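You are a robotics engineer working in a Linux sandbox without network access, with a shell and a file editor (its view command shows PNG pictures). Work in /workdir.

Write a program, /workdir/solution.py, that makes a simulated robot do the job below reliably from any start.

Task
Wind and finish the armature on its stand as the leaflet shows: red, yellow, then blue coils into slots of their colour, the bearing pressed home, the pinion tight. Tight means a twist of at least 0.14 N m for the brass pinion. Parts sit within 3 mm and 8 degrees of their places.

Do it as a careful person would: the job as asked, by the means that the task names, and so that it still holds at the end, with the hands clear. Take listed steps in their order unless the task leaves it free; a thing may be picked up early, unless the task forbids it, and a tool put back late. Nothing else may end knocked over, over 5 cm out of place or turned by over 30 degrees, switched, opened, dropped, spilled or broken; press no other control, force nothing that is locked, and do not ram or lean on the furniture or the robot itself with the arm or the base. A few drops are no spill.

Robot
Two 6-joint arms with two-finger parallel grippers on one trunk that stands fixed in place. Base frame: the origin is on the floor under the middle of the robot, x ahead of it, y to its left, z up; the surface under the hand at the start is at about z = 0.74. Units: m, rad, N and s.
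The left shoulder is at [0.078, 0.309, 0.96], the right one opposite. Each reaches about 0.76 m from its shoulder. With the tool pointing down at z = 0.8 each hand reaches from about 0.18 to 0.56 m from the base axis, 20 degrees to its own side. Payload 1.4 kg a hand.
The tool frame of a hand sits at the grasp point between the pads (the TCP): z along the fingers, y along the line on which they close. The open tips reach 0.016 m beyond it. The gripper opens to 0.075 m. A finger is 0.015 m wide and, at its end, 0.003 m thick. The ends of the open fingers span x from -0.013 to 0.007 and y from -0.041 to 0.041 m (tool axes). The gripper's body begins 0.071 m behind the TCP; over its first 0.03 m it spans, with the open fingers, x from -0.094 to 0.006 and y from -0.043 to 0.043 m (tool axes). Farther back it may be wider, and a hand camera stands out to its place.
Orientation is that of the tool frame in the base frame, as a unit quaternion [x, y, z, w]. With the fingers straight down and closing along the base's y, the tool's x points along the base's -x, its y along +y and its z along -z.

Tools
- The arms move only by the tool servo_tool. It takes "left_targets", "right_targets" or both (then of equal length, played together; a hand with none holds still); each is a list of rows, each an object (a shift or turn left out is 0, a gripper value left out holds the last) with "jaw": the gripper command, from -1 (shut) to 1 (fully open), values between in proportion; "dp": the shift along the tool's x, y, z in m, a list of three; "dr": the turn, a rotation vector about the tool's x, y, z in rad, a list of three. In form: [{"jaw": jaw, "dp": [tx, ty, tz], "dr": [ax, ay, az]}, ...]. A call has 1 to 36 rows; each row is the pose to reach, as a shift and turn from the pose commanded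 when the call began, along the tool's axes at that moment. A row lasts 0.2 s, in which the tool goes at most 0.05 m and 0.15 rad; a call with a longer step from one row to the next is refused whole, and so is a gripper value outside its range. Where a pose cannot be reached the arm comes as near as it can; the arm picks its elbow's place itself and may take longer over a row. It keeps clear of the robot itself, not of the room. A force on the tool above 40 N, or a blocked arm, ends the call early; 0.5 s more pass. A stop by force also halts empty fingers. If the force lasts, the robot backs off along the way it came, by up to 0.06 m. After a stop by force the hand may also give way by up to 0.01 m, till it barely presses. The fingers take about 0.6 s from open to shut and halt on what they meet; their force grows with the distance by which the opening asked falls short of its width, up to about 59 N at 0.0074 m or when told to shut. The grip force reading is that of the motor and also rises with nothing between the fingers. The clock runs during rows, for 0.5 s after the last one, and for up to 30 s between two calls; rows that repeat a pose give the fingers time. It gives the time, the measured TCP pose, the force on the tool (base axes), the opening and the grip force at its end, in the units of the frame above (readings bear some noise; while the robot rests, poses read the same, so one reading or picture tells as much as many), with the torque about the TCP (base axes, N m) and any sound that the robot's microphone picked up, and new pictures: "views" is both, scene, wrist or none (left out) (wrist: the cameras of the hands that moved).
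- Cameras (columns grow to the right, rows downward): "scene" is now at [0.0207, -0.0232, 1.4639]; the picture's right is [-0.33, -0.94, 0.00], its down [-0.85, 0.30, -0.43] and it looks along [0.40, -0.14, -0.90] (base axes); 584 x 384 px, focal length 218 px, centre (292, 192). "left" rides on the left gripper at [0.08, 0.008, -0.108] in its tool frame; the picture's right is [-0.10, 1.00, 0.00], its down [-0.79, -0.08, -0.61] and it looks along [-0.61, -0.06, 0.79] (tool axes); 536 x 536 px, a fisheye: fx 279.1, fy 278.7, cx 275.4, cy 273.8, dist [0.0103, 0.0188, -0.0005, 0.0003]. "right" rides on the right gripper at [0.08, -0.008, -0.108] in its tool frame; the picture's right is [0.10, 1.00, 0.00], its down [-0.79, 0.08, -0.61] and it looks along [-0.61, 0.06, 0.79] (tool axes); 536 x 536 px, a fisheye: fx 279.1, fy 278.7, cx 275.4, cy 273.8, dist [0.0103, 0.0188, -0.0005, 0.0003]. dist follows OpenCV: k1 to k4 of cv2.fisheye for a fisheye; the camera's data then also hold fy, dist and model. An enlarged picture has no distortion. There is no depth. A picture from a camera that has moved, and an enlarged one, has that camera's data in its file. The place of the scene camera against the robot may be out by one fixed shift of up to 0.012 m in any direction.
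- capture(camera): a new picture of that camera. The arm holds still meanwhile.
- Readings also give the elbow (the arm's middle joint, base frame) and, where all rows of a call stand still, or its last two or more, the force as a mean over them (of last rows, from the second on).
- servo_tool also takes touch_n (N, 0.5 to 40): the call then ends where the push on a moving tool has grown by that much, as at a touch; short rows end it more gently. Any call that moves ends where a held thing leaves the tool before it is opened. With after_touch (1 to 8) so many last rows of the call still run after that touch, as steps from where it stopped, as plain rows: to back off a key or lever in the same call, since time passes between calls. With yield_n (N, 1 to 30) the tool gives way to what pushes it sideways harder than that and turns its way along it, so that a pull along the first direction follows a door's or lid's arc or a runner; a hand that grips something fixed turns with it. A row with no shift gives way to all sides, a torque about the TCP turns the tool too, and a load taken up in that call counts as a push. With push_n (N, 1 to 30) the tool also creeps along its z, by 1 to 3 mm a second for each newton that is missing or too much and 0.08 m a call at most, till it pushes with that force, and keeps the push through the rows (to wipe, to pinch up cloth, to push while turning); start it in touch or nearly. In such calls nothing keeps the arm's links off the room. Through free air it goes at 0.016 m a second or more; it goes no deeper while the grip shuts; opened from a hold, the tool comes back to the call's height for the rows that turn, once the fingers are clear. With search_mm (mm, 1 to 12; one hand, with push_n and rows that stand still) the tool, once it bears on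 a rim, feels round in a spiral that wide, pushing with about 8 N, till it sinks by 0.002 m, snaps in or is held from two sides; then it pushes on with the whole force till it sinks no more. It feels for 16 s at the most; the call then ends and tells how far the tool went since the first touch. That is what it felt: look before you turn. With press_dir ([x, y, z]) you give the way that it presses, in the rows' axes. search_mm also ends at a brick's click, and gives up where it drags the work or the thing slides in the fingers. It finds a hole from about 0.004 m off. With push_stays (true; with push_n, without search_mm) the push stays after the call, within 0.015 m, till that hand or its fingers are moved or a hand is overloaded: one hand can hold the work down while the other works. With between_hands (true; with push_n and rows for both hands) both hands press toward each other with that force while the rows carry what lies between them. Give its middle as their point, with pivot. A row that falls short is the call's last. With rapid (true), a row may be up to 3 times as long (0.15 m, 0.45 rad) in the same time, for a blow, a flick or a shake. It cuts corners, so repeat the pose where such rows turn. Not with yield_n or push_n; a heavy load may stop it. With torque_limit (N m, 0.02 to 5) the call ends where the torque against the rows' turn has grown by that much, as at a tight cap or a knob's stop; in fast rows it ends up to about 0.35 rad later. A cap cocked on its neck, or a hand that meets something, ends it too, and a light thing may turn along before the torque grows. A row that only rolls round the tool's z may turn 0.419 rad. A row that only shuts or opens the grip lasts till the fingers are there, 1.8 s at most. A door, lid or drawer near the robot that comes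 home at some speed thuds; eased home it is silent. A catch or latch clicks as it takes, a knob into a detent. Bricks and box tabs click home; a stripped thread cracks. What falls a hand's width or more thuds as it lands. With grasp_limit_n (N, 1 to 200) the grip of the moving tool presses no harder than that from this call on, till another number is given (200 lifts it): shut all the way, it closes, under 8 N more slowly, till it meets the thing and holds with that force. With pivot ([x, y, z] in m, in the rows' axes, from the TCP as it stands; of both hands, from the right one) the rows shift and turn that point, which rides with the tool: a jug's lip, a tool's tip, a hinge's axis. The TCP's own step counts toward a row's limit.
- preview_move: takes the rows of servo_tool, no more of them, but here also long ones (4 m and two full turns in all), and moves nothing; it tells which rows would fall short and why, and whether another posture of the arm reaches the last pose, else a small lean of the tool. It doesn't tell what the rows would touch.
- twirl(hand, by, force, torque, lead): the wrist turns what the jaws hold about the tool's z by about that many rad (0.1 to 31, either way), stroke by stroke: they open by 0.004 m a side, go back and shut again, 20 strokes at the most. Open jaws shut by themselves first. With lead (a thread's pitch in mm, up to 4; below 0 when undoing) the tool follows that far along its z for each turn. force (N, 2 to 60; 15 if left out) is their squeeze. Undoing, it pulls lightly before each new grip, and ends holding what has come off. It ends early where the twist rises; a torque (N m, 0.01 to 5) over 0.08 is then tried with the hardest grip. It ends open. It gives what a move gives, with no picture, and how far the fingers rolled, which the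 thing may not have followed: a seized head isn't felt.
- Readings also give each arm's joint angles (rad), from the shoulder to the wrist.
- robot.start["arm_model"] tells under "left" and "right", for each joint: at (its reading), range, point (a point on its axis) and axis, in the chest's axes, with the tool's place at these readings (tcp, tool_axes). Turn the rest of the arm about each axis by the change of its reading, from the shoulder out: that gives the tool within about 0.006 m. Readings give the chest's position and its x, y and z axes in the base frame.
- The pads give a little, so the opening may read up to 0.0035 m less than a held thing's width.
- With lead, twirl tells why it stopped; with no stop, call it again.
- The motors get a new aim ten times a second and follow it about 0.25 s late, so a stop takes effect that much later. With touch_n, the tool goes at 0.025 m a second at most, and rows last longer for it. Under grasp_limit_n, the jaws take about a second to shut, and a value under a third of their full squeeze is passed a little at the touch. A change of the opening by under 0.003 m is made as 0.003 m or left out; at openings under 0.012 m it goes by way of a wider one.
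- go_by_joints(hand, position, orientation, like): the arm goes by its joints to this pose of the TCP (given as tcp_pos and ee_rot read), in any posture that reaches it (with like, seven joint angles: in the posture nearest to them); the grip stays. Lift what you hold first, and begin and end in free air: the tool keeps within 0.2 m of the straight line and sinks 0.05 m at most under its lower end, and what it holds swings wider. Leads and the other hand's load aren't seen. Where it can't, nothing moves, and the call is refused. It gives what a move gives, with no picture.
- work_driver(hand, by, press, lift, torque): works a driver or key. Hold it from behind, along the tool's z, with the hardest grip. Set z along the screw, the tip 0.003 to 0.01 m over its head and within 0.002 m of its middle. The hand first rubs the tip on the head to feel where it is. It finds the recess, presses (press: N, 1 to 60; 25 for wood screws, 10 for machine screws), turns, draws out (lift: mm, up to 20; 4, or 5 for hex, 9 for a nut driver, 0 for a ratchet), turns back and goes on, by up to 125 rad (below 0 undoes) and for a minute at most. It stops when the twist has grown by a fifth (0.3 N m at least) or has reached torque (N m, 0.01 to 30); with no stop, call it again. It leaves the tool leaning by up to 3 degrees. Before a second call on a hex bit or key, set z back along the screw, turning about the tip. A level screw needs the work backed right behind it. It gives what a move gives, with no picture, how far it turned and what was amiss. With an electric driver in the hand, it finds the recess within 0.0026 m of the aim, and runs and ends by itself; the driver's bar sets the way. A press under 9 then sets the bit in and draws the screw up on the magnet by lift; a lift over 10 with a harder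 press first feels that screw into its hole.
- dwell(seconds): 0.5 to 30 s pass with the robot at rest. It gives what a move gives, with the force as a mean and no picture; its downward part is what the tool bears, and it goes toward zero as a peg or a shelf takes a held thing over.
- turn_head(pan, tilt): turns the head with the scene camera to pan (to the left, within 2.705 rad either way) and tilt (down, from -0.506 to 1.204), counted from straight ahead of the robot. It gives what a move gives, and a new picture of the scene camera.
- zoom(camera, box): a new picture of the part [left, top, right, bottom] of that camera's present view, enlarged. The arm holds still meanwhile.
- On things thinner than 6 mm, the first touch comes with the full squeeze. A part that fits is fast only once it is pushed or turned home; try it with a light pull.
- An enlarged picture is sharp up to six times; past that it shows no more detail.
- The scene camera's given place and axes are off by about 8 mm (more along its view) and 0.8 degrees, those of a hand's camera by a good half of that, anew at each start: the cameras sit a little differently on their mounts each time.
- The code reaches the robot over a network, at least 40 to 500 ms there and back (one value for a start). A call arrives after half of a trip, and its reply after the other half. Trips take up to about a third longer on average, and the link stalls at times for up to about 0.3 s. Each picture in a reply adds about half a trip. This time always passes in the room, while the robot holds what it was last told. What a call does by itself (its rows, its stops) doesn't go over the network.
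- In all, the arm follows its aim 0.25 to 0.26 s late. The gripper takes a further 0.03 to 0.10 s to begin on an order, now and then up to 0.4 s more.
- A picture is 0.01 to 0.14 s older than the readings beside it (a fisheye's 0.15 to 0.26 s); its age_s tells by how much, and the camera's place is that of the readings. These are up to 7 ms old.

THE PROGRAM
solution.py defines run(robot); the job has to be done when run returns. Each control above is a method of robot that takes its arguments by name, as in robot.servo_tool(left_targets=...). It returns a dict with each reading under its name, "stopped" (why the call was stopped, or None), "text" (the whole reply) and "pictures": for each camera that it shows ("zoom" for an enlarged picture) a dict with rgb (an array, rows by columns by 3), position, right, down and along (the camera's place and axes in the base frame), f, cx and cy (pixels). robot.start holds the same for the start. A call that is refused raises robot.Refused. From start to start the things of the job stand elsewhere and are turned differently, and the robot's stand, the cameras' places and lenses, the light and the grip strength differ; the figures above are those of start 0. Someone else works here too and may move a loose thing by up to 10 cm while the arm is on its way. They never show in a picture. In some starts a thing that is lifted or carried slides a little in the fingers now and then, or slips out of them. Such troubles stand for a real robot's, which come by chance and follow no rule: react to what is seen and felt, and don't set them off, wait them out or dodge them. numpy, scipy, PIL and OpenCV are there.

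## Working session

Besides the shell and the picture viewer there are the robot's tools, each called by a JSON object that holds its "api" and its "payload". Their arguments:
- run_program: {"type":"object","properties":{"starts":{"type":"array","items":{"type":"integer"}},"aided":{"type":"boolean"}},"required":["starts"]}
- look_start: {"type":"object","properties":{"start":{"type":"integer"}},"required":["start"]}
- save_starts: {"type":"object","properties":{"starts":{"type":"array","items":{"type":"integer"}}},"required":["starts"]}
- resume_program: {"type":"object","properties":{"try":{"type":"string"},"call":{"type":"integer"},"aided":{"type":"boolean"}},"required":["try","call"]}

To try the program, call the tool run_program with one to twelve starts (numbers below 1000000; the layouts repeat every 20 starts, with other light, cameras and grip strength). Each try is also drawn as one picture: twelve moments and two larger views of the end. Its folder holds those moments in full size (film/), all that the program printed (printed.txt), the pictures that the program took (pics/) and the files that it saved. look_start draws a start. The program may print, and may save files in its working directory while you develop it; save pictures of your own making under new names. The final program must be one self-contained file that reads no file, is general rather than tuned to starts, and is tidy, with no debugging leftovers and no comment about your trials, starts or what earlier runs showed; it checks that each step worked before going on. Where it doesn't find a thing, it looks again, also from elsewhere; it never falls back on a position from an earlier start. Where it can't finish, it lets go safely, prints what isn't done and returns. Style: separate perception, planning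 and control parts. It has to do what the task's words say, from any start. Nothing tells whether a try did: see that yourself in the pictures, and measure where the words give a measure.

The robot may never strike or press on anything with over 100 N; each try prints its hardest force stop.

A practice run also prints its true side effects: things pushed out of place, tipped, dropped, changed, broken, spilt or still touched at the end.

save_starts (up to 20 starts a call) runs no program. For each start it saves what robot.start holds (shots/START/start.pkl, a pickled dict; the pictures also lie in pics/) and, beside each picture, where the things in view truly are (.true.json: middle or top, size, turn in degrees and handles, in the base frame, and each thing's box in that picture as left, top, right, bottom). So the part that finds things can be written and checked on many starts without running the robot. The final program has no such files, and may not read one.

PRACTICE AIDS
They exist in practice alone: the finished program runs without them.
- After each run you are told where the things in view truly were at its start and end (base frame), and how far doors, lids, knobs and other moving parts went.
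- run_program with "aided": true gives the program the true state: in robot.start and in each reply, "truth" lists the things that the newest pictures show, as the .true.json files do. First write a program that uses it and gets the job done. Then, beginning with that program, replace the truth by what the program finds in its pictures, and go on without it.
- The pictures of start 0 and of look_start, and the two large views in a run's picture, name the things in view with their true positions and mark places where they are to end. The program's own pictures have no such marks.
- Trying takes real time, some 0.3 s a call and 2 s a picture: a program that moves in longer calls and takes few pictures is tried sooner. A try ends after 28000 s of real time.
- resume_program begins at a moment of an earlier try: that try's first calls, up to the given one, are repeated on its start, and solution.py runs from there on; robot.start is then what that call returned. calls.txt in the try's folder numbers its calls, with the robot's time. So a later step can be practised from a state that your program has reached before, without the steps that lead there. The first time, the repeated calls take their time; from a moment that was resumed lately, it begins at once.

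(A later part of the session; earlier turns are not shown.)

```bash
cd /workdir && cat src/30_shapes.py src/40_find.py
```

```text
# ======================================================================================
# Perception: the shapes of the things (millimetres, each in its own frame, z up)
# ======================================================================================

is_red = colour(0, 11, 0.45)
is_yellow = colour(50, 9, 0.55)
is_blue = colour(222, 14, 0.45)
is_stand_blue = colour(203, 22, 0.17, 0.75)
is_copper = colour(20, 10, 0.45)
is_wood = colour(32, 9, 0.27, 0.68)
is_teal = colour(168, 13, 0.35)
is_green = colour(148, 18, 0.2, darkest=8)
is_brass = colour(41, 8, 0.45)
is_cream = colour(50, 18, 0.13, 0.48)
COIL_COLOURS = {"red": is_red, "yellow": is_yellow, "blue": is_blue}

LIGHTER, DARKER, MUCH_DARKER = brighter(1.15), brighter(0.87), brighter(0.72)
EDGE_OF = {tint: border_of(tint) for tint in (is_red, is_yellow, is_blue, is_stand_blue, is_wood,
                                              is_teal, is_green, is_brass, is_cream)}
HOLE_IN = {tint: between(tint, 0.7) for tint in (is_red, is_yellow, is_blue, is_wood)}
BOSS_FOOT, BOSS_RIM = brighter(0.9, is_stand_blue), brighter(1.15, is_stand_blue)


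def on_stand(inner, outer):
    return ~is_stand_blue(inner) & is_stand_blue(outer)


def copper_edge(inner, outer):
    other = (outer[..., 1] < inner[..., 1] - 0.13) | (np.abs(wrap(outer[..., 0] - inner[..., 0], 360.0)) > 13)
    return is_copper(inner) & other


def any_edge(inner, outer):
    return (np.abs(inner[..., 2] - outer[..., 2]) > 0.08 * outer[..., 2]) | (outer[..., 1] > inner[..., 1] + 0.15)


def fingers_shape(opening, eye):
    """Both fingers at this opening, in the tool's frame."""
    outline, half = Outline(eye), opening / MM / 2
    for side in (-1, 1):
        outer = [(6, side * (half + y), z) for y, z in ((2.94, 14.5), (7.66, -12), (11.78, -22), (16.77, -34))]
        inner = [(x, side * (half + y), z) for x, y, z in ((-4, -0.2, 13), (-15.4, 0.2, 5), (-24.2, 0.7, -5), (-41.9, 1.8, -27))]
        for corners, inward in ((outer, -side * Y), (inner, side * Y)):
            for start, end in zip(corners, corners[1:]):
                outline.line(start, end, inward, MUCH_DARKER)
        outline.line((5.5, side * (half + 0.9), 16), (5.5, side * (half + 2.1), 16), -Z, MUCH_DARKER, 0.3)
    return outline


def stand_shape(eye):
    """Origin on the bench under the socket; the socket's slot runs along y."""
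    outline = Outline(eye)
    outline.silhouette(np.vstack([rectangle(50 - dx, 60 - dy, z) for dx, dy, z in (
        (0, 2.5, 0), (2.5, 0, 0), (0, 2.5, 6.9), (2.5, 0, 6.9), (1.8, 1.8, 10.6))]), EDGE_OF[is_stand_blue], 150)
    for corner in rectangle(38, 48):
        outline.silhouette(corner + rings((4.2, 10.6), (4.2, 13.2), (3.6, 13.8), count=6)[:, [1, 0, 2]], on_stand, 18)
    outline.hide(20, 0, 40)
    outline.circle(20.1, 10.6, BOSS_FOOT, (0, 1), side=1)
    outline.circle(20.1, 32.1, BOSS_RIM, side=1)
    outline.silhouette(np.vstack([rectangle(10.5 - cut, 14.9 - cut, z) for cut, z in ((0, 32.3), (0, 39.7), (2.5, 42.2))]),
                       on_stand, 50)
    return outline


SLOTS = [(rotation((75 + 30 * k) * DEG * Z), list(COIL_COLOURS)[k // 2 % 3]) for k in range(12)]


def add_stripes(outline):
    for axes, name in SLOTS:
        edge, (out, side, _) = EDGE_OF[COIL_COLOURS[name]], axes.T
        if out @ (outline.eye - 30 * out) > 0.3 * norm(outline.eye[:2]):
            outline.line(axes @ (30, -1.7, -26.3), axes @ (30, 1.7, -26.3), Z, edge, 1)
            for sign in (-1, 1):
                outline.line(axes @ (30, sign * 2.53, -2), axes @ (30, sign * 2.53, -25.3), -sign * side, edge, 2)


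def core_shape(eye, heads=0.0):
    """Origin on the axis at the slots' tops; the cross pin and the red slots lie along y. Coils stand out by heads."""
    outline = Outline(eye)
    steepness = outline.eye[2] / norm(outline.eye)
    for axes, name in SLOTS:
        tint, (out, side, _) = COIL_COLOURS[name], axes.T
        if steepness > 0.25:
            outline.line(axes @ (16.84, -3.5, 0), axes @ (16.84, 3.5, 0), out, EDGE_OF[tint], 1.3)
            for sign in (-1, 1):
                outline.line(axes @ (19.8, sign * 4.83, 0), axes @ (28, sign * 4.83, 0), -sign * side, EDGE_OF[tint], 1.3)
        if steepness > 0.5:
            outline.loop((rectangle(3.78, 2.37, -1.14) + 23 * X) @ axes.T, HOLE_IN[tint], 1.5, 0.15)
    add_stripes(outline)
    outline.hide(7, 0, 70)
    if heads:
        outline.hide(20, -2, heads - 3)
    return outline


SHAFT_TOP = 66.6


def armature_shape(rings_on, eye):
    """The wound core's stripes and shaft, less what rings (radius, bottom, top) on it or over it hide."""
    outline = Outline(eye)
    add_stripes(outline)
    outline.flanks(5.58, 30, 45.5, any_edge, 1)
    outline.flanks(3.97, 48.5, 55.5, any_edge, 0.7)
    for radius, height in ((7.07, 27.83), (5.58, 28.43), (5.58, 46.06), (4.7, 46.88), (3.97, 47.08)):
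        outline.circle(radius, height, any_edge, (0, 1), side=1, count=40)
    outline.circle(3.38, SHAFT_TOP, any_edge, count=24)
    for ring in rings_on:
        outline.hide(*ring)
    return outline


COIL_HEIGHTS = {"red": 45.0, "yellow": 53.0, "blue": 61.0}
LEG = 22.22


def bar_section(middle, wide, half_wide, half_thick, rounding, thick=Y):
    angles = (np.arange(16) + 0.5) * np.pi / 8
    u = np.sign(np.cos(angles)) * (half_wide - rounding) + rounding * np.cos(angles)
    v = np.sign(np.sin(angles)) * (half_thick - rounding) + rounding * np.sin(angles)
    return np.asarray(middle, float) + np.outer(u, wide) + np.outer(v, thick)


def coil_shape(name, low, eye):
    """Origin between the legs' ends, the head bowed toward y; the legs show from low upward."""
    outline = Outline(eye)
    head, edge = COIL_HEIGHTS[name] - 3.38, EDGE_OF[COIL_COLOURS[name]]
    for side in (-1, 1):
        wide, leg = radial((90 - 75 * side) * DEG), side * LEG * X
        bars = [bar_section(leg + height * Z, wide, 2.99, 1.78, 0.9, np.cross(Z, wide)) for height in (max(low, 3.9), head - 7.05)]
        for angle, bow in ((30, 0), (60, 0.26), (90, 1.64)):
            out = side * np.cos(angle * DEG) * X + np.sin(angle * DEG) * Z
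            bars.append(bar_section((side * (LEG - 7.05), bow, head - 7.05) + 7.05 * out, out, 2.99, 1.78, 0.9))
        bars.append(bar_section((side * 10.9, 2.96, head), Z, 2.99, 1.78, 0.9))
        if not low:
            bars.insert(0, bar_section(leg + 0.3 * Z, wide, 1.5, 0.7, 0.5, np.cross(Z, wide)))
            outline.line(leg - 0.4 * Z - 0.9 * wide, leg - 0.4 * Z + 0.9 * wide, Z, copper_edge, 0.3)
        outline.sweep(bars, copper_edge)
    sleeve = [bar_section((10.07 * t, 4.4 - t * t, head), Z, 3.38, 1.94, 0) for t in np.linspace(-1, 1, 5)]
    outline.sweep(sleeve, edge, 1.2)
    for side, corners in ((-1, sleeve[0][::4]), (1, sleeve[-1][::4])):
        sight = unit(outline.eye - corners.mean(0))
        for start, end in zip(corners, np.roll(corners, -1, 0)):
            if unit((start + end) / 2 - corners.mean(0)) @ sight > 0.3 and abs(sight[0]) < 0.6:
                outline.line(0.85 * start + 0.15 * end, 0.15 * start + 0.85 * end, -side * X, edge, 1.0)
    return outline


RACK_PLACES = 42.0 * (np.arange(6) - 2.5)
RACK_FLOOR, RACK_TOP = 6.0, 22.05


def rack_shape(empty, eye):
    """Origin on the bench under its middle, long along y; the holes of the empty places show."""
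    outline = Outline(eye)
    outline.silhouette(np.vstack([rectangle(35.9, 125.7, z) for z in (0, RACK_TOP)]), EDGE_OF[is_wood], 260)
    for place, y in enumerate(RACK_PLACES):
        for x in (-LEG, LEG):
            corners = rectangle(4.5, 3.31, RACK_TOP) + (x, y, 0)
            if place in empty:
                outline.loop(corners, HOLE_IN[is_wood], 0.7, 0.08)
            else:
                outline.line(corners[0], corners[3], -X, HOLE_IN[is_wood], 1.2)
                outline.line(corners[1], corners[2], X, HOLE_IN[is_wood], 1.2)
    return outline


def tube(radius, height, cut=0.3):
    return rings((radius - cut, 0), (radius, cut), (radius, height - cut), (radius - cut, height))


def band_shape(eye):
    outline = Outline(eye)
    outline.silhouette(tube(29.65, 11.2), EDGE_OF[is_cream], 100)
    outline.circle(27.04, 11.2, EDGE_OF[is_cream], (1, 0), side=1)
    outline.circle(29.31, 10.99, LIGHTER, side=1)
    outline.circle(27.04, 10.99, LIGHTER, (1, 0), side=-1)
    return outline


def collar_shape(eye):
    outline = Outline(eye)
    outline.silhouette(tube(10.59, 7.67), EDGE_OF[is_teal])
    outline.circle(10.55, 7.51, LIGHTER, side=1)
    outline.circle(5.82, 7.46, DARKER)
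    return outline


def fan_shape(eye):
    outline = Outline(eye)
    outline.circle(26.84, 0, EDGE_OF[is_green], (-1, 1), side=1, count=160)
    outline.flanks(26.84, 0, 6.19, EDGE_OF[is_green], 1)
    outline.circle(10.05, 9.44, LIGHTER, count=40)
    outline.circle(5.91, 9.24, DARKER, count=40)
    return outline


def bearing_shape(eye):
    outline = Outline(eye)
    outline.circle(9.21, 8.25, MUCH_DARKER, side=1)
    outline.circle(8.78, 6.76, MUCH_DARKER, side=-1)
    outline.circle(6.1, 7.58, MUCH_DARKER, (1, 0), side=-1, count=40)
    outline.circle(6.39, 6.79, MUCH_DARKER, (1, 0), side=1, count=40)
    outline.circle(4.35, 7.61, DARKER, count=30)
    outline.silhouette(tube(10.99, 8.27, 0.55), any_edge, 50)
    return outline


def pinion_shape(eye):
    outline, top = Outline(eye), 17.56 * Z
    outline.circle(4.36, top[2], any_edge, count=40)
    for out in radial(np.arange(14) * np.pi / 7):
        across, nearness = np.cross(Z, out), out @ unit(outline.eye * (1, 1, 0))
        edge = EDGE_OF[is_brass] if nearness < -0.3 else any_edge
        for side in (-1, 1):
            outline.line(10.77 * out + 1.53 * side * across + top, 12.76 * out + 0.87 * side * across + top, -side * across, edge, 0.8)
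        tip = np.array([13.06 * out - 0.53 * across, 13.06 * out + 0.53 * across])
        outline.line(*(tip + top), -out, edge, 0.5)
        if nearness > 0.6:
            outline.line(*(tip + 4.41 * Z), Z, EDGE_OF[is_brass], 0.5)
    return outline


def on_shaft(shape, eye):
    """A ring's shape, less what the shaft through it hides."""
    outline = shape(eye)
    if shape is not pinion_shape:
        outline.hide(4.4, 0, 40)
    return outline


# ======================================================================================
# Perception: finding the things on the bench
# ======================================================================================

BENCH = 0.74


def bench_white(picture):
    """The colour that the grey bench has in this picture."""
    view = View(picture)
    spots = np.array([(x, y, BENCH) for x in np.linspace(0.25, 0.55, 20) for y in np.linspace(-0.45, 0.35, 40)])
    pixels = view.project(spots)
    colours = view.sample(pixels[view.shows(pixels)][None])[0]
    return np.median(colours[colours.sum(1) > 0.7 * np.percentile(colours.sum(1), 70)], axis=0)


def patches(view, mask, height, gap):
    """The mask's patches, laid on the level at this height: middle, heading of the width, width, length."""
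    size = max(1, int(gap * view.pixels_per_metre(view.on_level(view.size / 2, height))))
    mask = cv2.morphologyEx(mask.astype(np.uint8), cv2.MORPH_CLOSE, np.ones((size, size), np.uint8))
    found = []
    for contour in cv2.findContours(mask, cv2.RETR_EXTERNAL, cv2.CHAIN_APPROX_NONE)[0]:
        if len(contour) >= 8:
            middle, sides, angle = cv2.minAreaRect(view.on_level(contour[:, 0], height)[:, :2].astype(np.float32))
            found.append((np.array(middle), (angle + 90 * (sides[0] > sides[1])) * DEG, min(sides), max(sides)))
    return found


def tinted(tint):
    return lambda view: tint(view.hsv)


def slot_colours(view):
    return is_red(view.hsv) | is_yellow(view.hsv) | is_blue(view.hsv)


def dark_spots(view):
    light = view.hsv[..., 2]
    size = 2 * int(4 * MM * view.pixels_per_metre(view.on_level(view.size / 2, BENCH))) + 3
    return (light < 0.62 * cv2.morphologyEx(light, cv2.MORPH_CLOSE, np.ones((size, size), np.uint8))) & (view.hsv[..., 1] < 0.3)


class Thing:
    """What a thing looks like. Its patch in a picture lies at some height and has a width and length (mm)."""

    def __init__(self, name, shape, mask, level, widths, lengths, radius, height, headings=(0,), origin=0.0, squared=False):
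        self.name, self.shape, self.mask = name, shape, mask
        self.widths, self.lengths = np.array(widths) * MM, np.array(lengths) * MM
        self.level, self.radius, self.height, self.origin = level * MM, radius * MM, height * MM, origin * MM
        self.headings, self.squared = np.array(headings) * DEG, squared

    def sightings(self, view, allowed=lambda point: True):
        """Where the thing might stand in this view, the likeliest first, with their scores."""
        found = []
        for middle, heading, width, length in patches(view, self.mask(view), BENCH + self.level, 0.2 * self.radius):
            point = np.r_[middle, BENCH + self.origin]
            if self.widths[0] < width < self.widths[1] and self.lengths[0] < length < self.lengths[1] and allowed(point):
                guess, score = self.best_heading(view, upright(point, heading * self.squared), 0.5 * self.radius)
                found.append((on_bench(view, guess, self.origin), score))
        return sorted(found, key=lambda sighting: -sighting[1])

    def best_heading(self, view, guess, reach):
        return max((slide_onto(view, self.shape, guess @ upright(ORIGIN, turn), reach) for turn in self.headings),
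                   key=lambda match: match[1])


def on_bench(view, frame, origin):
    """The frame moved along the line of sight till it stands at its height over the bench."""
    return pose(view.on_level(view.project(frame[:3, 3]), BENCH + origin), frame[:3, :3])


STAND = Thing("stand", stand_shape, tinted(is_stand_blue), 6, (85, 125), (105, 150), 78, 42, squared=True)
RACK = Thing("rack", partial(rack_shape, ()), tinted(is_wood), 14, (60, 135), (225, 300), 60, 67, squared=True)
CORE = Thing("core", core_shape, slot_colours, 92, (35, 80), (50, 105), 30, 169, np.arange(0, 180, 7.5), origin=102)
BAND = Thing("band", band_shape, tinted(is_cream), 6, (25, 75), (48, 90), 29.5, 11.5)
COLLAR = Thing("collar", collar_shape, tinted(is_teal), 4, (12, 28), (15, 36), 10.4, 7.6)
FAN = Thing("fan", fan_shape, tinted(is_green), 4, (35, 64), (43, 72), 26.7, 9.5)
BEARING = Thing("bearing", bearing_shape, dark_spots, 6, (8, 28), (12, 36), 10.7, 8.3)
PINION = Thing("pinion", pinion_shape, tinted(is_brass), 9, (16, 36), (20, 52), 12.8, 17.5, np.arange(0, 25, 4.3))
RINGS = (BAND, COLLAR, FAN, BEARING, PINION)


def in_rack(place, bow):
    """The pose, in the rack's frame, of a coil in this place; bow is 1 or -1."""
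    return upright(np.array([0, RACK_PLACES[place], RACK_FLOOR]) * MM, (1 - bow) * np.pi / 2)


def racked_coil(name):
    return partial(coil_shape, name, RACK_TOP - RACK_FLOOR + 2)


def find_coils(view, rack):
    """The colour and the bow of the coil in each place of the rack that holds one."""
    coils = {}
    for place in range(len(RACK_PLACES)):
        scores = {}
        for name, tint in COIL_COLOURS.items():
            sleeve = np.array([(x, RACK_PLACES[place], RACK_FLOOR + COIL_HEIGHTS[name] - z) for x in range(-8, 9, 2) for z in (0.5, 2, 3.5)])
            if any(tint(view.colours_at(view.project(apply(rack, (sleeve + y * Y) * MM)))).mean() > 0.4 for y in range(-12, 13, 2)):
                for bow in (1, -1):
                    leans = [turned(rack @ in_rack(place, bow), 12 * MM * Z, lean * DEG * X) for lean in (-6, 0, 6)]
                    scores[name, bow] = max(locate(view, racked_coil(name), guess, spread(1.5, 3, 2), 3 * MM).share for guess in leans)
        if scores and max(scores.values()) > 0.45:
            coils[place] = max(scores, key=scores.get)
    return coils


def find_leaflet(view):
    """The two ends of the leaflet's foot, left one first, or None."""
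    light = cv2.GaussianBlur(view.hsv[..., 2], (0, 0), 1.0)
    paper = (light > 1.3 * np.median(light[len(light) // 3:])) & (view.hsv[..., 1] < 0.2)
    paper = cv2.morphologyEx(paper.astype(np.uint8), cv2.MORPH_CLOSE, np.ones((5, 5), np.uint8))
    paper = cv2.morphologyEx(paper, cv2.MORPH_OPEN, np.ones((7, 7), np.uint8))
    for contour in sorted(cv2.findContours(paper, cv2.RETR_EXTERNAL, cv2.CHAIN_APPROX_NONE)[0], key=cv2.contourArea)[::-1]:
        corners = view.on_level(cv2.approxPolyDP(cv2.convexHull(contour), 4, True)[:, 0], BENCH)
        sides = [(a, b) for a, b in zip(corners, np.roll(corners, -1, 0)) if abs(a[1] - b[1]) > 0.15]
        if sides and corners[:, 0].min() > 0.4:
            return sorted(min(sides, key=lambda side: side[0][0] + side[1][0]), key=lambda corner: -corner[1])
    return None


def before_leaflet(foot, eye, point):
    """Whether this point on the bench is in plain view, and not just a picture on the leaflet."""
    if foot is None:
        return True
    left, right = foot
    side = lambda a, b: np.cross(b - a, point - a)[2]
    return side(left, right) < 0 or side(eye, left) > 0.01 or side(eye, right) < -0.01
```

```bash
cd /workdir && cat src/80_job.py
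```

```text
# ======================================================================================
# The job: what the hands' cameras see of the work
# ======================================================================================

def seen(name, view, shape, guess, leeway, reach, least=0.4):
    """The pose of a thing near its guess; after a poor match it is sought farther aside, nearer and deeper."""
    fit, sight = locate(view, shape, guess, leeway, reach), unit(guess[:3, 3] - view.eye)
    for depth in (0, -0.01, 0.01):
        if fit.share < least + 0.15:
            other = locate(view, shape, shifted(guess, depth * sight), leeway, reach + 0.014)
            fit = other if other.share > fit.share + 0.1 else fit
    if fit.share < least:
        raise Mishap(f"the {name} is not seen where it should be")
    return fit.pose


def levelled(frame, height):
    """The frame set upright about the point at this height on its axis."""
    return upright(apply(frame, height * Z) - height * Z, heading_of(frame))


def cover(ring, height):
    """The cylinder, in millimetres, that a ring at this height hides."""
    return ring.radius / MM, height / MM, (height + ring.height) / MM


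def see_held(hand, name, view, shape, headings=(0,)):
    """Learns how a thing lies in the fingers, in which it may have slid, or tipped about the pads."""
    pads, best = pose(apply(hand.tool, 0.7 * TIP)), None
    for tip in np.array([0, 8, -8, 16, -16, 24, -24]) * DEG:
        guess = nudged(pads, np.r_[ORIGIN, tip * hand.tool[:3, 1]]) @ inverse(pads) @ hand.held
        starts = [slide_onto(view, shape, guess @ upright(ORIGIN, turn), 0.008 if tip else 0.004) for turn in headings]
        fit = locate(view, shape, max(starts, key=lambda match: match[1])[0], spread(3, 4, 3), 0.002)
        best = fit if best is None or fit.share > best.share else best
        if best.share > 0.55:
            break
    log("  in hand %.2f" % best.share, show(difference(best.pose, hand.held)))  #dev
    if best.share < 0.25:
        raise Mishap(f"the {name} is not seen in the fingers")
    hand.grasp = inverse(best.pose) @ hand.tool


# ======================================================================================
# The job: its steps
# ======================================================================================

class Job:
    def __init__(self, robot):
        self.bench = Bench(robot)
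        self.hands = self.left, self.right = [Hand(robot, side, self.bench.obstacles) for side in ("left", "right")]
        self.loose, self.mouths = [CORE, *RINGS], {name: coil_mouths(name) for name in COIL_COLOURS}
        self.taken, self.fitted = set(), []

    def steps(self):
        return ([("looking over the bench", self.prepare), ("the core in its stand", self.mount_core)]
                + [(f"the {name} coils", partial(self.wind, name)) for name in COIL_COLOURS]
                + [(f"the {ring.name}", partial(self.fit_ring, ring)) for ring in RINGS])

    def persist(self, step):
        """Does a step; after a mishap it lets go, looks over the bench and takes the step up anew."""
        for _ in range(6):
            try:
                return step()
            except Mishap as mishap:
                print("trying again:", mishap)
                self.stand_clear()
                self.look_again()
        raise Unfinished("it went amiss too often")

    def stand_clear(self):
        for hand in self.hands:
            hand.withdraw()

    def use(self, hand):
        for other in self.hands:
            if other is not hand:
                other.park()
        return hand

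    def look_again(self):
        bench = self.bench
        for thing in self.loose:
            bench.forget(thing.name)
        bench.survey(self.loose)
        if any(self.mouths.values()) and not bench.survey([RACK]):
            bench.survey_coils()

    def find(self, thing):
        """Where a thing stands; what the head does not see is sought with the hands' cameras."""
        bench = self.bench
        if thing.name not in bench.places:
            self.stand_clear()
            bench.survey([thing])
        for x, y in SEARCH_TILES:
            hand = self.left if y > 0 else self.right
            if thing.name in bench.places:
                return bench.places[thing.name]
            with suppress(Unfinished):
                self.use(hand).go(vantage(hand.kinematics, np.array([x, y, BENCH])))
                bench.survey([thing], hand.look, [(x, y)], 0.13)
        raise Unfinished(f"the {thing.name} is nowhere to be seen")

    def prepare(self):
        bench = self.bench
        for hand in self.hands:
            hand.park()
        bench.turn_head()
        bench.note_leaflet()
        bench.survey((STAND, RACK, CORE))
        for thing in (STAND, RACK, CORE):
            self.find(thing)
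        bench.survey_coils()
        bench.survey(RINGS)
        bench.forget("unseen")
        for hand, landmarks in ((self.left, (STAND, RACK)), (self.right, (STAND, CORE))):
            self.calibrate(self.use(hand), landmarks)

    def calibrate(self, hand, landmarks):
        """Brings a hand's readings into line with what the head has seen."""
        for thing, reach in zip(landmarks, (0.04, 0.015)):
            known = self.find(thing)
            bearing = hand.kinematics.bearing(known[:3, 3])
            tip = np.r_[known[:2, 3], 0.90 if thing is CORE else 0.84] - 0.05 * radial(bearing)
            hand.go(nearest_pose(hand.kinematics, hand_at(tip, bearing, 20 * DEG)))
            if not hand.fingers_seen:
                hand.find_fingers()
            view = hand.look(known[:3, 3], thing.radius + reach + (0.075 if thing is RACK else 0.012))
            rough = locate(view, thing.shape, known, spread(25, 6, 6), reach).pose
            rough = fit_shape([view], thing.shape, known, spread(25, 6, 6), 8 * MM, rough).pose
            found = seen(thing.name, view, thing.shape, rough, spread(25, 6, 6), 0.004, 0.3)
            log("  calibrate", hand.side, thing.name, show(difference(found, known)))  #dev
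            hand.calibrate(found, known)
        if not hand.fingers_seen:
            raise Mishap(f"the {hand.side} camera does not see its fingers")

    def mount_core(self):
        bench, core, stand = self.bench, self.find(CORE), self.find(STAND)
        hand, grasp, way_round = plan_core(self.hands, core, shifted(stand, SEAT * Z))
        log("--- core", hand.side, round(facing(core @ grasp) / DEG), round(facing(stand @ way_round @ grasp) / DEG))  #dev
        self.use(hand).go(shifted(core @ grasp, 0.045 * Z), hand.OPEN)
        for height in (0.02, 0):
            core = seen("core", hand.look(core[:3, 3] - 0.01 * Z, 0.042), core_shape, core, spread(8, 1.5, 2), 0.008)
            hand.slide(shifted(core @ grasp, height * Z))
        hand.grip("core", 60 * MM, 40)
        bench.forget("core")
        hand.lift(grasp, CORE_POINTS, 0.06, CORE_WEIGHT)
        hand.go(shifted(stand @ way_round @ grasp, (SEAT + 0.055) * Z))

        def sight(hidden):
            nonlocal stand
            stand = seen("stand", hand.look(stand[:3, 3] + 0.03 * Z, 0.1), stand_shape, stand, spread(8, 1.5, 2), 0.012)
            see_held(hand, "core", hand.look(hand.tool[:3, 3], 0.042), core_shape)
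            log("  core over stand", show(difference(inverse(stand @ way_round) @ hand.held, pose(SEAT * Z))))  #dev
            return shifted(levelled(stand, 0.03) @ way_round @ hand.grasp, (SEAT + SOCKET_DEPTH) * Z)

        hand.insert("core", sight, CORE_END, 0.016, 1.3 * MM)
        hand.slide(shifted(sight(0.016), -(SOCKET_DEPTH + 0.004) * Z), learn=0)
        if (sight(SOCKET_DEPTH) - hand.tool)[2, 3] < SOCKET_DEPTH - 8 * MM:
            raise Mishap("the core does not go down in its stand")
        hand.release(hand.OPEN)
        seat = shifted(stand, SEAT * Z) @ way_round
        core = seen("core", hand.look(hand.tool[:3, 3], 0.042), core_shape, seat, spread(5, 2, 2), 0.008)
        off = difference(core, seat)
        log("  core seated", show(off))  #dev
        if off[2] > 1.5 * MM or norm(off[3:5]) > 2 * DEG or abs(off[5]) > 6 * DEG:
            raise Mishap("the core does not sit in its stand")
        bench.note(CORE, shifted(bench.places["stand"], SEAT * Z))
        self.loose.remove(CORE)
        hand.rise(0.03)

    def wind(self, name):
        mouths = self.mouths[name]
        if sum(coil[0] == name for coil in self.bench.coils.values()) < len(mouths):
            hand = self.hover(0.045)
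            mouths[:] = [mouth for mouth in mouths if not self.coil_is_home(hand, name, self.bench.places["core"], mouth)]
        if sum(coil[0] == name for coil in self.bench.coils.values()) < len(mouths):
            raise Unfinished(f"a {name} coil is missing")
        while mouths:
            for carry in plan_winding(self.hands, self.bench, name, mouths):
                log("---", name, carry.place, carry.into, carry.hand.side, round(180 - lean_of(carry.grasp) / DEG), "%.1f" % carry.score)  #dev
                hand = self.use(carry.hand)
                self.take_coil(hand, carry.place, carry.grasp)
                if isinstance(carry.into, int):
                    self.insert_coil(hand, name, mouths[carry.into])
                    del mouths[carry.into]
                else:
                    self.rack_coil(hand, name, *carry.into)
                hand.rise(0.03)

    def hover(self, height):
        """Brings a hand to where it sees the armature, its fingertips at this height over the slots."""
        core = self.bench.places["core"][:3, 3]
        hand = min(self.hands, key=lambda hand: norm(hand.kinematics.points[0] - core))
        bearing = hand.kinematics.bearing(core)
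        self.use(hand).go(nearest_pose(hand.kinematics, hand_at(core + height * Z, bearing, 15 * DEG)), hand.OPEN)
        return hand

    def take_coil(self, hand, place, grasp):
        name, bow = self.bench.coils[place]
        coil, middle = self.bench.places["rack"] @ in_rack(place, bow), COIL_HEIGHTS[name] * MM - 0.015
        hand.go(shifted(coil @ grasp, 0.035 * Z), COIL_OPENING)
        see = lambda reach: seen("coil", hand.look(apply(coil, middle * Z), 0.045), racked_coil(name), coil, spread(8, 3, 3), reach)
        coil = see(0.012)
        hand.slide(shifted(coil @ grasp, 0.012 * Z))
        with suppress(Mishap):  # from this low, taller coils may hide it
            coil = see(0.004)
        hand.slide(coil @ grasp)
        rep(hand, coil @ grasp, "  at coil")  #dev
        hand.line_up(lambda: coil @ grasp, lambda: TIP, 2.5 * MM)
        hand.grip("coil", COIL_WIDTH, 20)
        self.bench.forget(place)
        hand.lift(grasp, coil_points(name), 0.03)

    def enter_coil(self, hand, name, shape, target, mouth, depth, tolerance):
        """Lowers the held coil's legs into the holes at this pose of a target; returns the target's pose."""
        def sight(hidden):
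            nonlocal target
            view = hand.look(((target @ mouth)[:3, 3] + apply(hand.held, COIL_HEIGHTS[name] * MM * Z)) / 2, 0.052)
            target = seen("coil's place", view, shape, target, spread(8, 1.5, 2), 0.008)
            see_held(hand, "coil", view, partial(coil_shape, name, hidden / MM))
            log("  coil in mouth", show(difference(inverse(target @ mouth) @ hand.held, np.eye(4))))  #dev
            return target @ mouth @ hand.grasp

        hand.go(target @ mouth @ COIL_HOVER @ hand.grasp)
        hand.insert(f"{name} coil", sight, ORIGIN, depth, tolerance)
        hand.release(COIL_OPENING)
        return target

    def insert_coil(self, hand, name, mouth):
        core = self.enter_coil(hand, name, wound_core(name), self.bench.places["core"], mouth, COIL_ENTRY, 1.0 * MM)
        self.bench.obstacles.post("coils", core[:3, 3], (25, (SEAT - COIL_DEPTH) / MM + COIL_HEIGHTS[name]))
        if not self.coil_is_home(hand, name, core, mouth):
            raise Mishap(f"the {name} coil is not down in its slots")

    def coil_is_home(self, hand, name, core, mouth):
        view = hand.look(core[:3, 3] + 0.005 * Z, 0.042)
        core = seen("core", view, wound_core(name), core, spread(6, 1, 1), 0.008)
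        coil = locate(view, partial(coil_shape, name, COIL_DEPTH / MM), core @ mouth @ pose(-COIL_DEPTH * Z), spread((1, 1, 8), 2, 2), 0.006)
        off = difference(inverse(core @ mouth) @ coil.pose, pose(-COIL_DEPTH * Z))
        log("  coil seated %.2f" % coil.share, show(off))  #dev
        return coil.share > 0.24 and off[2] < 3.5 * MM and norm(off[:2]) < 4 * MM

    def rack_coil(self, hand, name, place, bow):
        shape = partial(rack_shape, self.bench.free_places())
        self.enter_coil(hand, name, shape, self.bench.places["rack"], rack_mouth(place, bow), 12 * MM, 1.2 * MM)
        self.bench.note_coil(place, name, bow)

    def fit_ring(self, ring):
        core, height = self.bench.places["core"], None
        if ring in self.taken:
            hand = self.hover(0.085)
            core, height = self.seek_on_shaft(hand, core, ring)
        if height is None:
            hand, tilt, on_bench, at_shaft = plan_ring(self.hands, ring, self.find(ring), core)
            log("---", ring.name, hand.side, round(tilt / DEG), round(on_bench / DEG), round(at_shaft / DEG))  #dev
            self.take_ring(self.use(hand), ring, tilt, on_bench)
            hand.go(over(core, 0.082, hand.grasp, at_shaft))
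            core, height = self.lower_ring(hand, ring, core, np.inf)
        self.bench.forget(ring.name)
        for _ in range(4):
            if height > RING_RESTS[ring]:
                self.grip_on_shaft(hand, core, ring, height)
                core, height = self.lower_ring(hand, ring, core, height + 2.5 * MM)
        if height > RING_RESTS[ring]:
            raise Mishap(f"the {ring.name} has not gone down the shaft")
        if ring is BEARING:
            self.press_home(hand, core, ring, height)
        if ring is PINION:
            hand = self.screw_tight(hand, core, ring, height)
        if ring is not BAND:
            self.straighten(hand, core, ring)
        self.loose.remove(ring)
        self.fitted.append(cover(ring, RING_SEATS[ring]))
        hand.rise(0.04)

    def take_ring(self, hand, ring, tilt, heading):
        frame, opening = self.bench.places[ring.name], ring_opening(ring)
        tool = lambda height: hand_at(frame[:3, 3] + (RING_GRIPS[ring] + height) * Z, heading, tilt)
        hand.go(tool(0.035), opening)
        for height, reach in ((0.012, 0.016), (0, 0.005)):
            view = hand.look(frame[:3, 3] + ring.height / 2 * Z, ring.radius * 1.1 + reach)
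            frame = seen(ring.name, view, ring.shape, ring.best_heading(view, frame, reach)[0], spread(6, 1, 5), 0.002)
            log("  ring at", mm(frame[:3, 3]), "%.1f" % (lean_of(frame) / DEG))  #dev
            hand.settle(tool(height), 1.2 * MM + height)
        rep(hand, tool(0), "  at ring")  #dev
        middle = apply(inverse(hand.tool), frame[:3, 3]) * (1, 0, 1)
        grasp = inverse(upright(apply(hand.tool, middle), heading_of(frame))) @ hand.tool
        hand.grip(ring.name, 2 * ring.radius, ring_squeeze(ring))
        self.bench.forget(ring.name)
        self.taken.add(ring)
        hand.lift(grasp, ring_points(ring), 0.03)
        see_held(hand, ring.name, hand.look(hand.held[:3, 3], max(0.024, 1.2 * ring.radius)), ring.shape, ring.headings)

    def see_armature(self, hand, core, ring, height=None):
        """The armature's pose and a close picture of the ring at this height on it, or else in the fingers."""
        near = hand.held[:3, 3] if height is None else apply(core, (height + ring.height / 2) * Z)
        wide, close = hand.look(apply(core, 0.025 * Z), 0.055), hand.look(near, max(0.024, 1.25 * ring.radius))
        if height is None:
            see_held(hand, ring.name, close, ring.shape, ring.headings)
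            height = (inverse(core) @ hand.held)[2, 3]
        shape = partial(armature_shape, self.fitted + [cover(ring, height)])
        rough = seen("armature", wide, shape, core, spread(6, 0.5, 2), 0.008, 0.3)
        return fit_shape([wide, close], shape, core, spread(6, 0.5, 2), 0.7 * MM, rough).pose, close

    def match_on_shaft(self, hand, core, ring, height):
        """How well a ring is seen on the shaft round about this height, the armature's pose and the ring's height."""
        core, close = self.see_armature(hand, core, ring, height)
        shape, guess = partial(on_shaft, ring.shape), core @ pose(height * Z)
        starts = [slide_onto(close, shape, guess @ upright(rise * Z, turn), 0.002)
                  for rise in np.arange(-6, 11, 2) * MM for turn in ring.headings]
        fit = locate(close, shape, max(starts, key=lambda match: match[1])[0], spread(3, 0.5, 5), 0.002)
        log("  on shaft %.2f" % fit.share, mm((inverse(core) @ fit.pose)[:3, 3]), "core", show(difference(core, self.bench.places["core"])))  #dev
        return fit.share, core, (inverse(core) @ fit.pose)[2, 3]

    def see_on_shaft(self, hand, core, ring, height):
        share, core, height = self.match_on_shaft(hand, core, ring, height)
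        if share < 0.3:
            raise Mishap(f"the {ring.name} is not seen on the shaft")
        return core, height

    def seek_on_shaft(self, hand, core, ring):
        """The armature's pose and a ring's height on it, wherever it may have come to rest; None if it is not on."""
        best = 0.3, core, None
        for height in (RING_RESTS[ring] - 2 * MM, *(entry - 4 * MM for entry, _ in RING_GATES[ring][::-1])):
            if best[0] < 0.45:
                best = max(best, self.match_on_shaft(hand, core, ring, height), key=lambda match: match[0])
        if best[2] is not None:
            top = (SEAT + best[2] + ring.height) / MM
            self.bench.obstacles.post(f"fitted {ring.name}", self.bench.places["core"][:3, 3], (ring.radius / MM, top))
        return best[1:]

    def grip_on_shaft(self, hand, core, ring, height):
        frame = core @ pose(height * Z)
        hand.settle(pose(apply(frame, RING_GRIPS[ring] * Z) - hand.tool[:3, :3] @ TIP, hand.tool[:3, :3]), 1.2 * MM)
        hand.grip(ring.name, 2 * ring.radius, 15)
        hand.grasp, hand.load = inverse(frame) @ hand.tool, ring_points(ring)

    def lower_ring(self, hand, ring, core, below):
        """Brings the held ring down, lining it up above each place below this height where the shaft widens.

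        Lets go, and returns the armature's pose and the ring's height on it.
        """
        core, passed = self.see_armature(hand, core, ring)[0], True
        for entry, tolerance in RING_GATES[ring]:
            if passed and entry < below:
                hand.slide(over(core, entry + 4.5 * MM, hand.grasp, facing(hand.tool)))
                core, passed = self.pass_gate(hand, ring, core, entry, tolerance, 8 if entry == TOP else 3)
                if entry == TOP and not passed:
                    raise Mishap(f"the {ring.name} does not go over the shaft")
                hand.source = None
        if passed:
            hand.slide(over(core, RING_DROPS[ring], hand.grasp, facing(hand.tool)), learn=0)
        hand.release(ring_opening(ring))
        core, height = self.seek_on_shaft(hand, core, ring)
        if height is None:
            raise Mishap(f"the {ring.name} is not seen on the shaft")
        return core, height

    def pass_gate(self, hand, ring, core, entry, tolerance, tries):
        """Eases the held ring down past this height; where it catches, it tries a little to each side."""
        for attempt in range(tries):
            if attempt:
                hand.dip(hand.held[:3, 3], -5 * MM)
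            offset = 0.35 * MM * np.sqrt(max(attempt - 1, 0)) * radial(facing(hand.tool) + 2.4 * (attempt - 2))
            core, gap = self.aim_ring(hand, ring, core, entry, offset, tolerance)
            for _ in range(2):
                if gap > -1.5 * MM:
                    hand.dip(hand.held[:3, 3], gap + 3.5 * MM)
                    core, _ = self.see_armature(hand, core, ring)
                    gap = (inverse(core) @ hand.held)[2, 3] - entry
                    log("  dipped", mm((inverse(core) @ hand.held)[:3, 3]), "gap %.1f" % (gap / MM), "lean", np.degrees(core[:2, 2]))  #dev
            if gap < -1.5 * MM:
                return core, True
        return core, False

    def aim_ring(self, hand, ring, core, entry, offset, tolerance):
        """Holds the ring where a dip of the arm lands it on the axis; returns the armature's pose and the gap."""
        for attempt in range(10):
            core, _ = self.see_armature(hand, core, ring)
            bottom, on_core = hand.held[:3, 3], inverse(core) @ hand.held
            gap = on_core[2, 3] - entry
            landing = hand.kinematics.forward(hand.dipped(bottom, gap)) @ inverse(hand.grasp)
            miss = apply(core, entry * Z) + offset - landing[:3, 3]
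            log("  on core", mm(on_core[:3, 3]), "tip %.1f" % (lean_of(on_core) / DEG), "gap %.1f miss" % (gap / MM), mm(miss), "lean", np.degrees(core[:2, 2]))  #dev
            if gap < -1.5 * MM:
                return core, gap
            if lean_of(on_core) > 3 * DEG or norm(miss[:2]) > 4 * MM or not 1 * MM < gap < 8 * MM:
                hand.slide(over(core, entry + 4.5 * MM, hand.grasp, facing(hand.tool)))
            elif norm(miss[:2]) > tolerance * max(1, attempt / 2.5):
                hand.trim(bottom, miss, tolerance)
            else:
                return core, gap
        raise Mishap(f"the {ring.name} does not come to rest over the shaft")

    def straighten(self, hand, core, ring):
        """Sets the armature upright, by a ring on its shaft, if it has come to lean in its socket."""
        for _ in range(4):
            core, height = self.see_on_shaft(hand, core, ring, RING_SEATS[ring])
            if lean_of(core) < 1.5 * DEG:
                return
            self.grip_on_shaft(hand, core, ring, height)
            tip = apply(hand.tool, TIP)
            hand.trim(tip, (SOCKET_FLOOR - tip[2]) * core[:3, 2], 0.6 * MM)
            hand.release(ring_opening(ring))
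        raise Mishap("the armature leans in its stand")

    def press_home(self, hand, core, ring, height):
        """Presses a ring down with the fingertips' corners, one at each side of the shaft."""
        for force in (24, 28, 32, 35):
            axes, top = hand_axes(facing(hand.tool), 10 * DEG), apply(core, (height + ring.height) * Z)
            goal = pose(top + 3.5 * MM * Z - axes @ CORNER, axes)
            hand.set_jaw(ring_opening(ring), 3)
            hand.settle(goal, 1.5 * MM)
            hand.line_up(lambda: goal, lambda: CORNER, 0.8 * MM)
            hand.set_jaw(12.5 * MM, 3)
            corner = apply(hand.tool, CORNER)
            hand.dip(corner, corner[2] - top[2] + 3 * MM)
            snapped = hand.push(force)
            log("  pushed", force, mm(apply(hand.tool, CORNER) - top), hand.force)  #dev
            hand.dip(corner, -6 * MM)
            hand.set_jaw(ring_opening(ring), 3)
            core, height = self.see_on_shaft(hand, core, ring, height)
            if height < RING_SEATS[ring] + (1.2 if snapped else 0.6 if force > 30 else 0) * MM:
                return
        raise Mishap(f"the {ring.name} does not go home")

    def screw_tight(self, hand, core, ring, height):
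        """Runs a ring down its thread under a light grip, then turns it under a hard one till it is tight."""
        tip = lambda: apply(core, (height + 7 * MM) * Z)
        turner, first, last = plan_strokes(self.hands, tip())
        if turner is not hand:
            hand.rise(0.04)
            hand = self.use(turner)
            hand.go(hand_at(tip() + 0.025 * Z, (first + last) / 2, SCREW_TILT), SCREW_OPENING)
            core, height = self.see_on_shaft(hand, core, ring, height)
        hand.settle(hand_at(tip(), facing(hand.tool), SCREW_TILT), 1.5 * MM)
        before = np.inf
        for _ in range(int(12 * np.pi / (first - last))):
            hand.swing(apply(hand.tool, TIP), first - facing(hand.tool))
            core, height = self.see_on_shaft(hand, core, ring, height)
            goal = hand_at(tip(), first, SCREW_TILT)
            log("  tip off", mm(apply(hand.tool, TIP) - tip()))  #dev
            hand.line_up(lambda: goal, lambda: TIP, 1.5 * MM, 2.5 * MM)
            if height < RING_SEATS[ring] + (1.2 if height > before - 0.1 * MM else 0.3) * MM:
                hand.grip(ring.name, 2 * ring.radius, 55)
                tight = hand.twist(apply(hand.tool, TIP), last - first, TIGHT)
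            else:
                hand.grip(ring.name, 2 * ring.radius, 10)
                hand.swing(apply(hand.tool, TIP), last - first)
                tight = False
            hand.release(SCREW_OPENING)
            if tight:
                return hand
            before = height
        raise Mishap(f"the {ring.name} does not come tight")


def run(robot):
    job = Job(robot)
    steps = job.steps()
    try:
        while steps:
            job.persist(steps[0][1])
            steps.pop(0)
    except Exception as reason:
        log(traceback.format_exc()[-1500:])  #dev
        print(f"stopped, since {reason}; not done: {', '.join(name for name, _ in steps)}")
    with suppress(Unfinished, robot.Refused):
        job.stand_clear()
```

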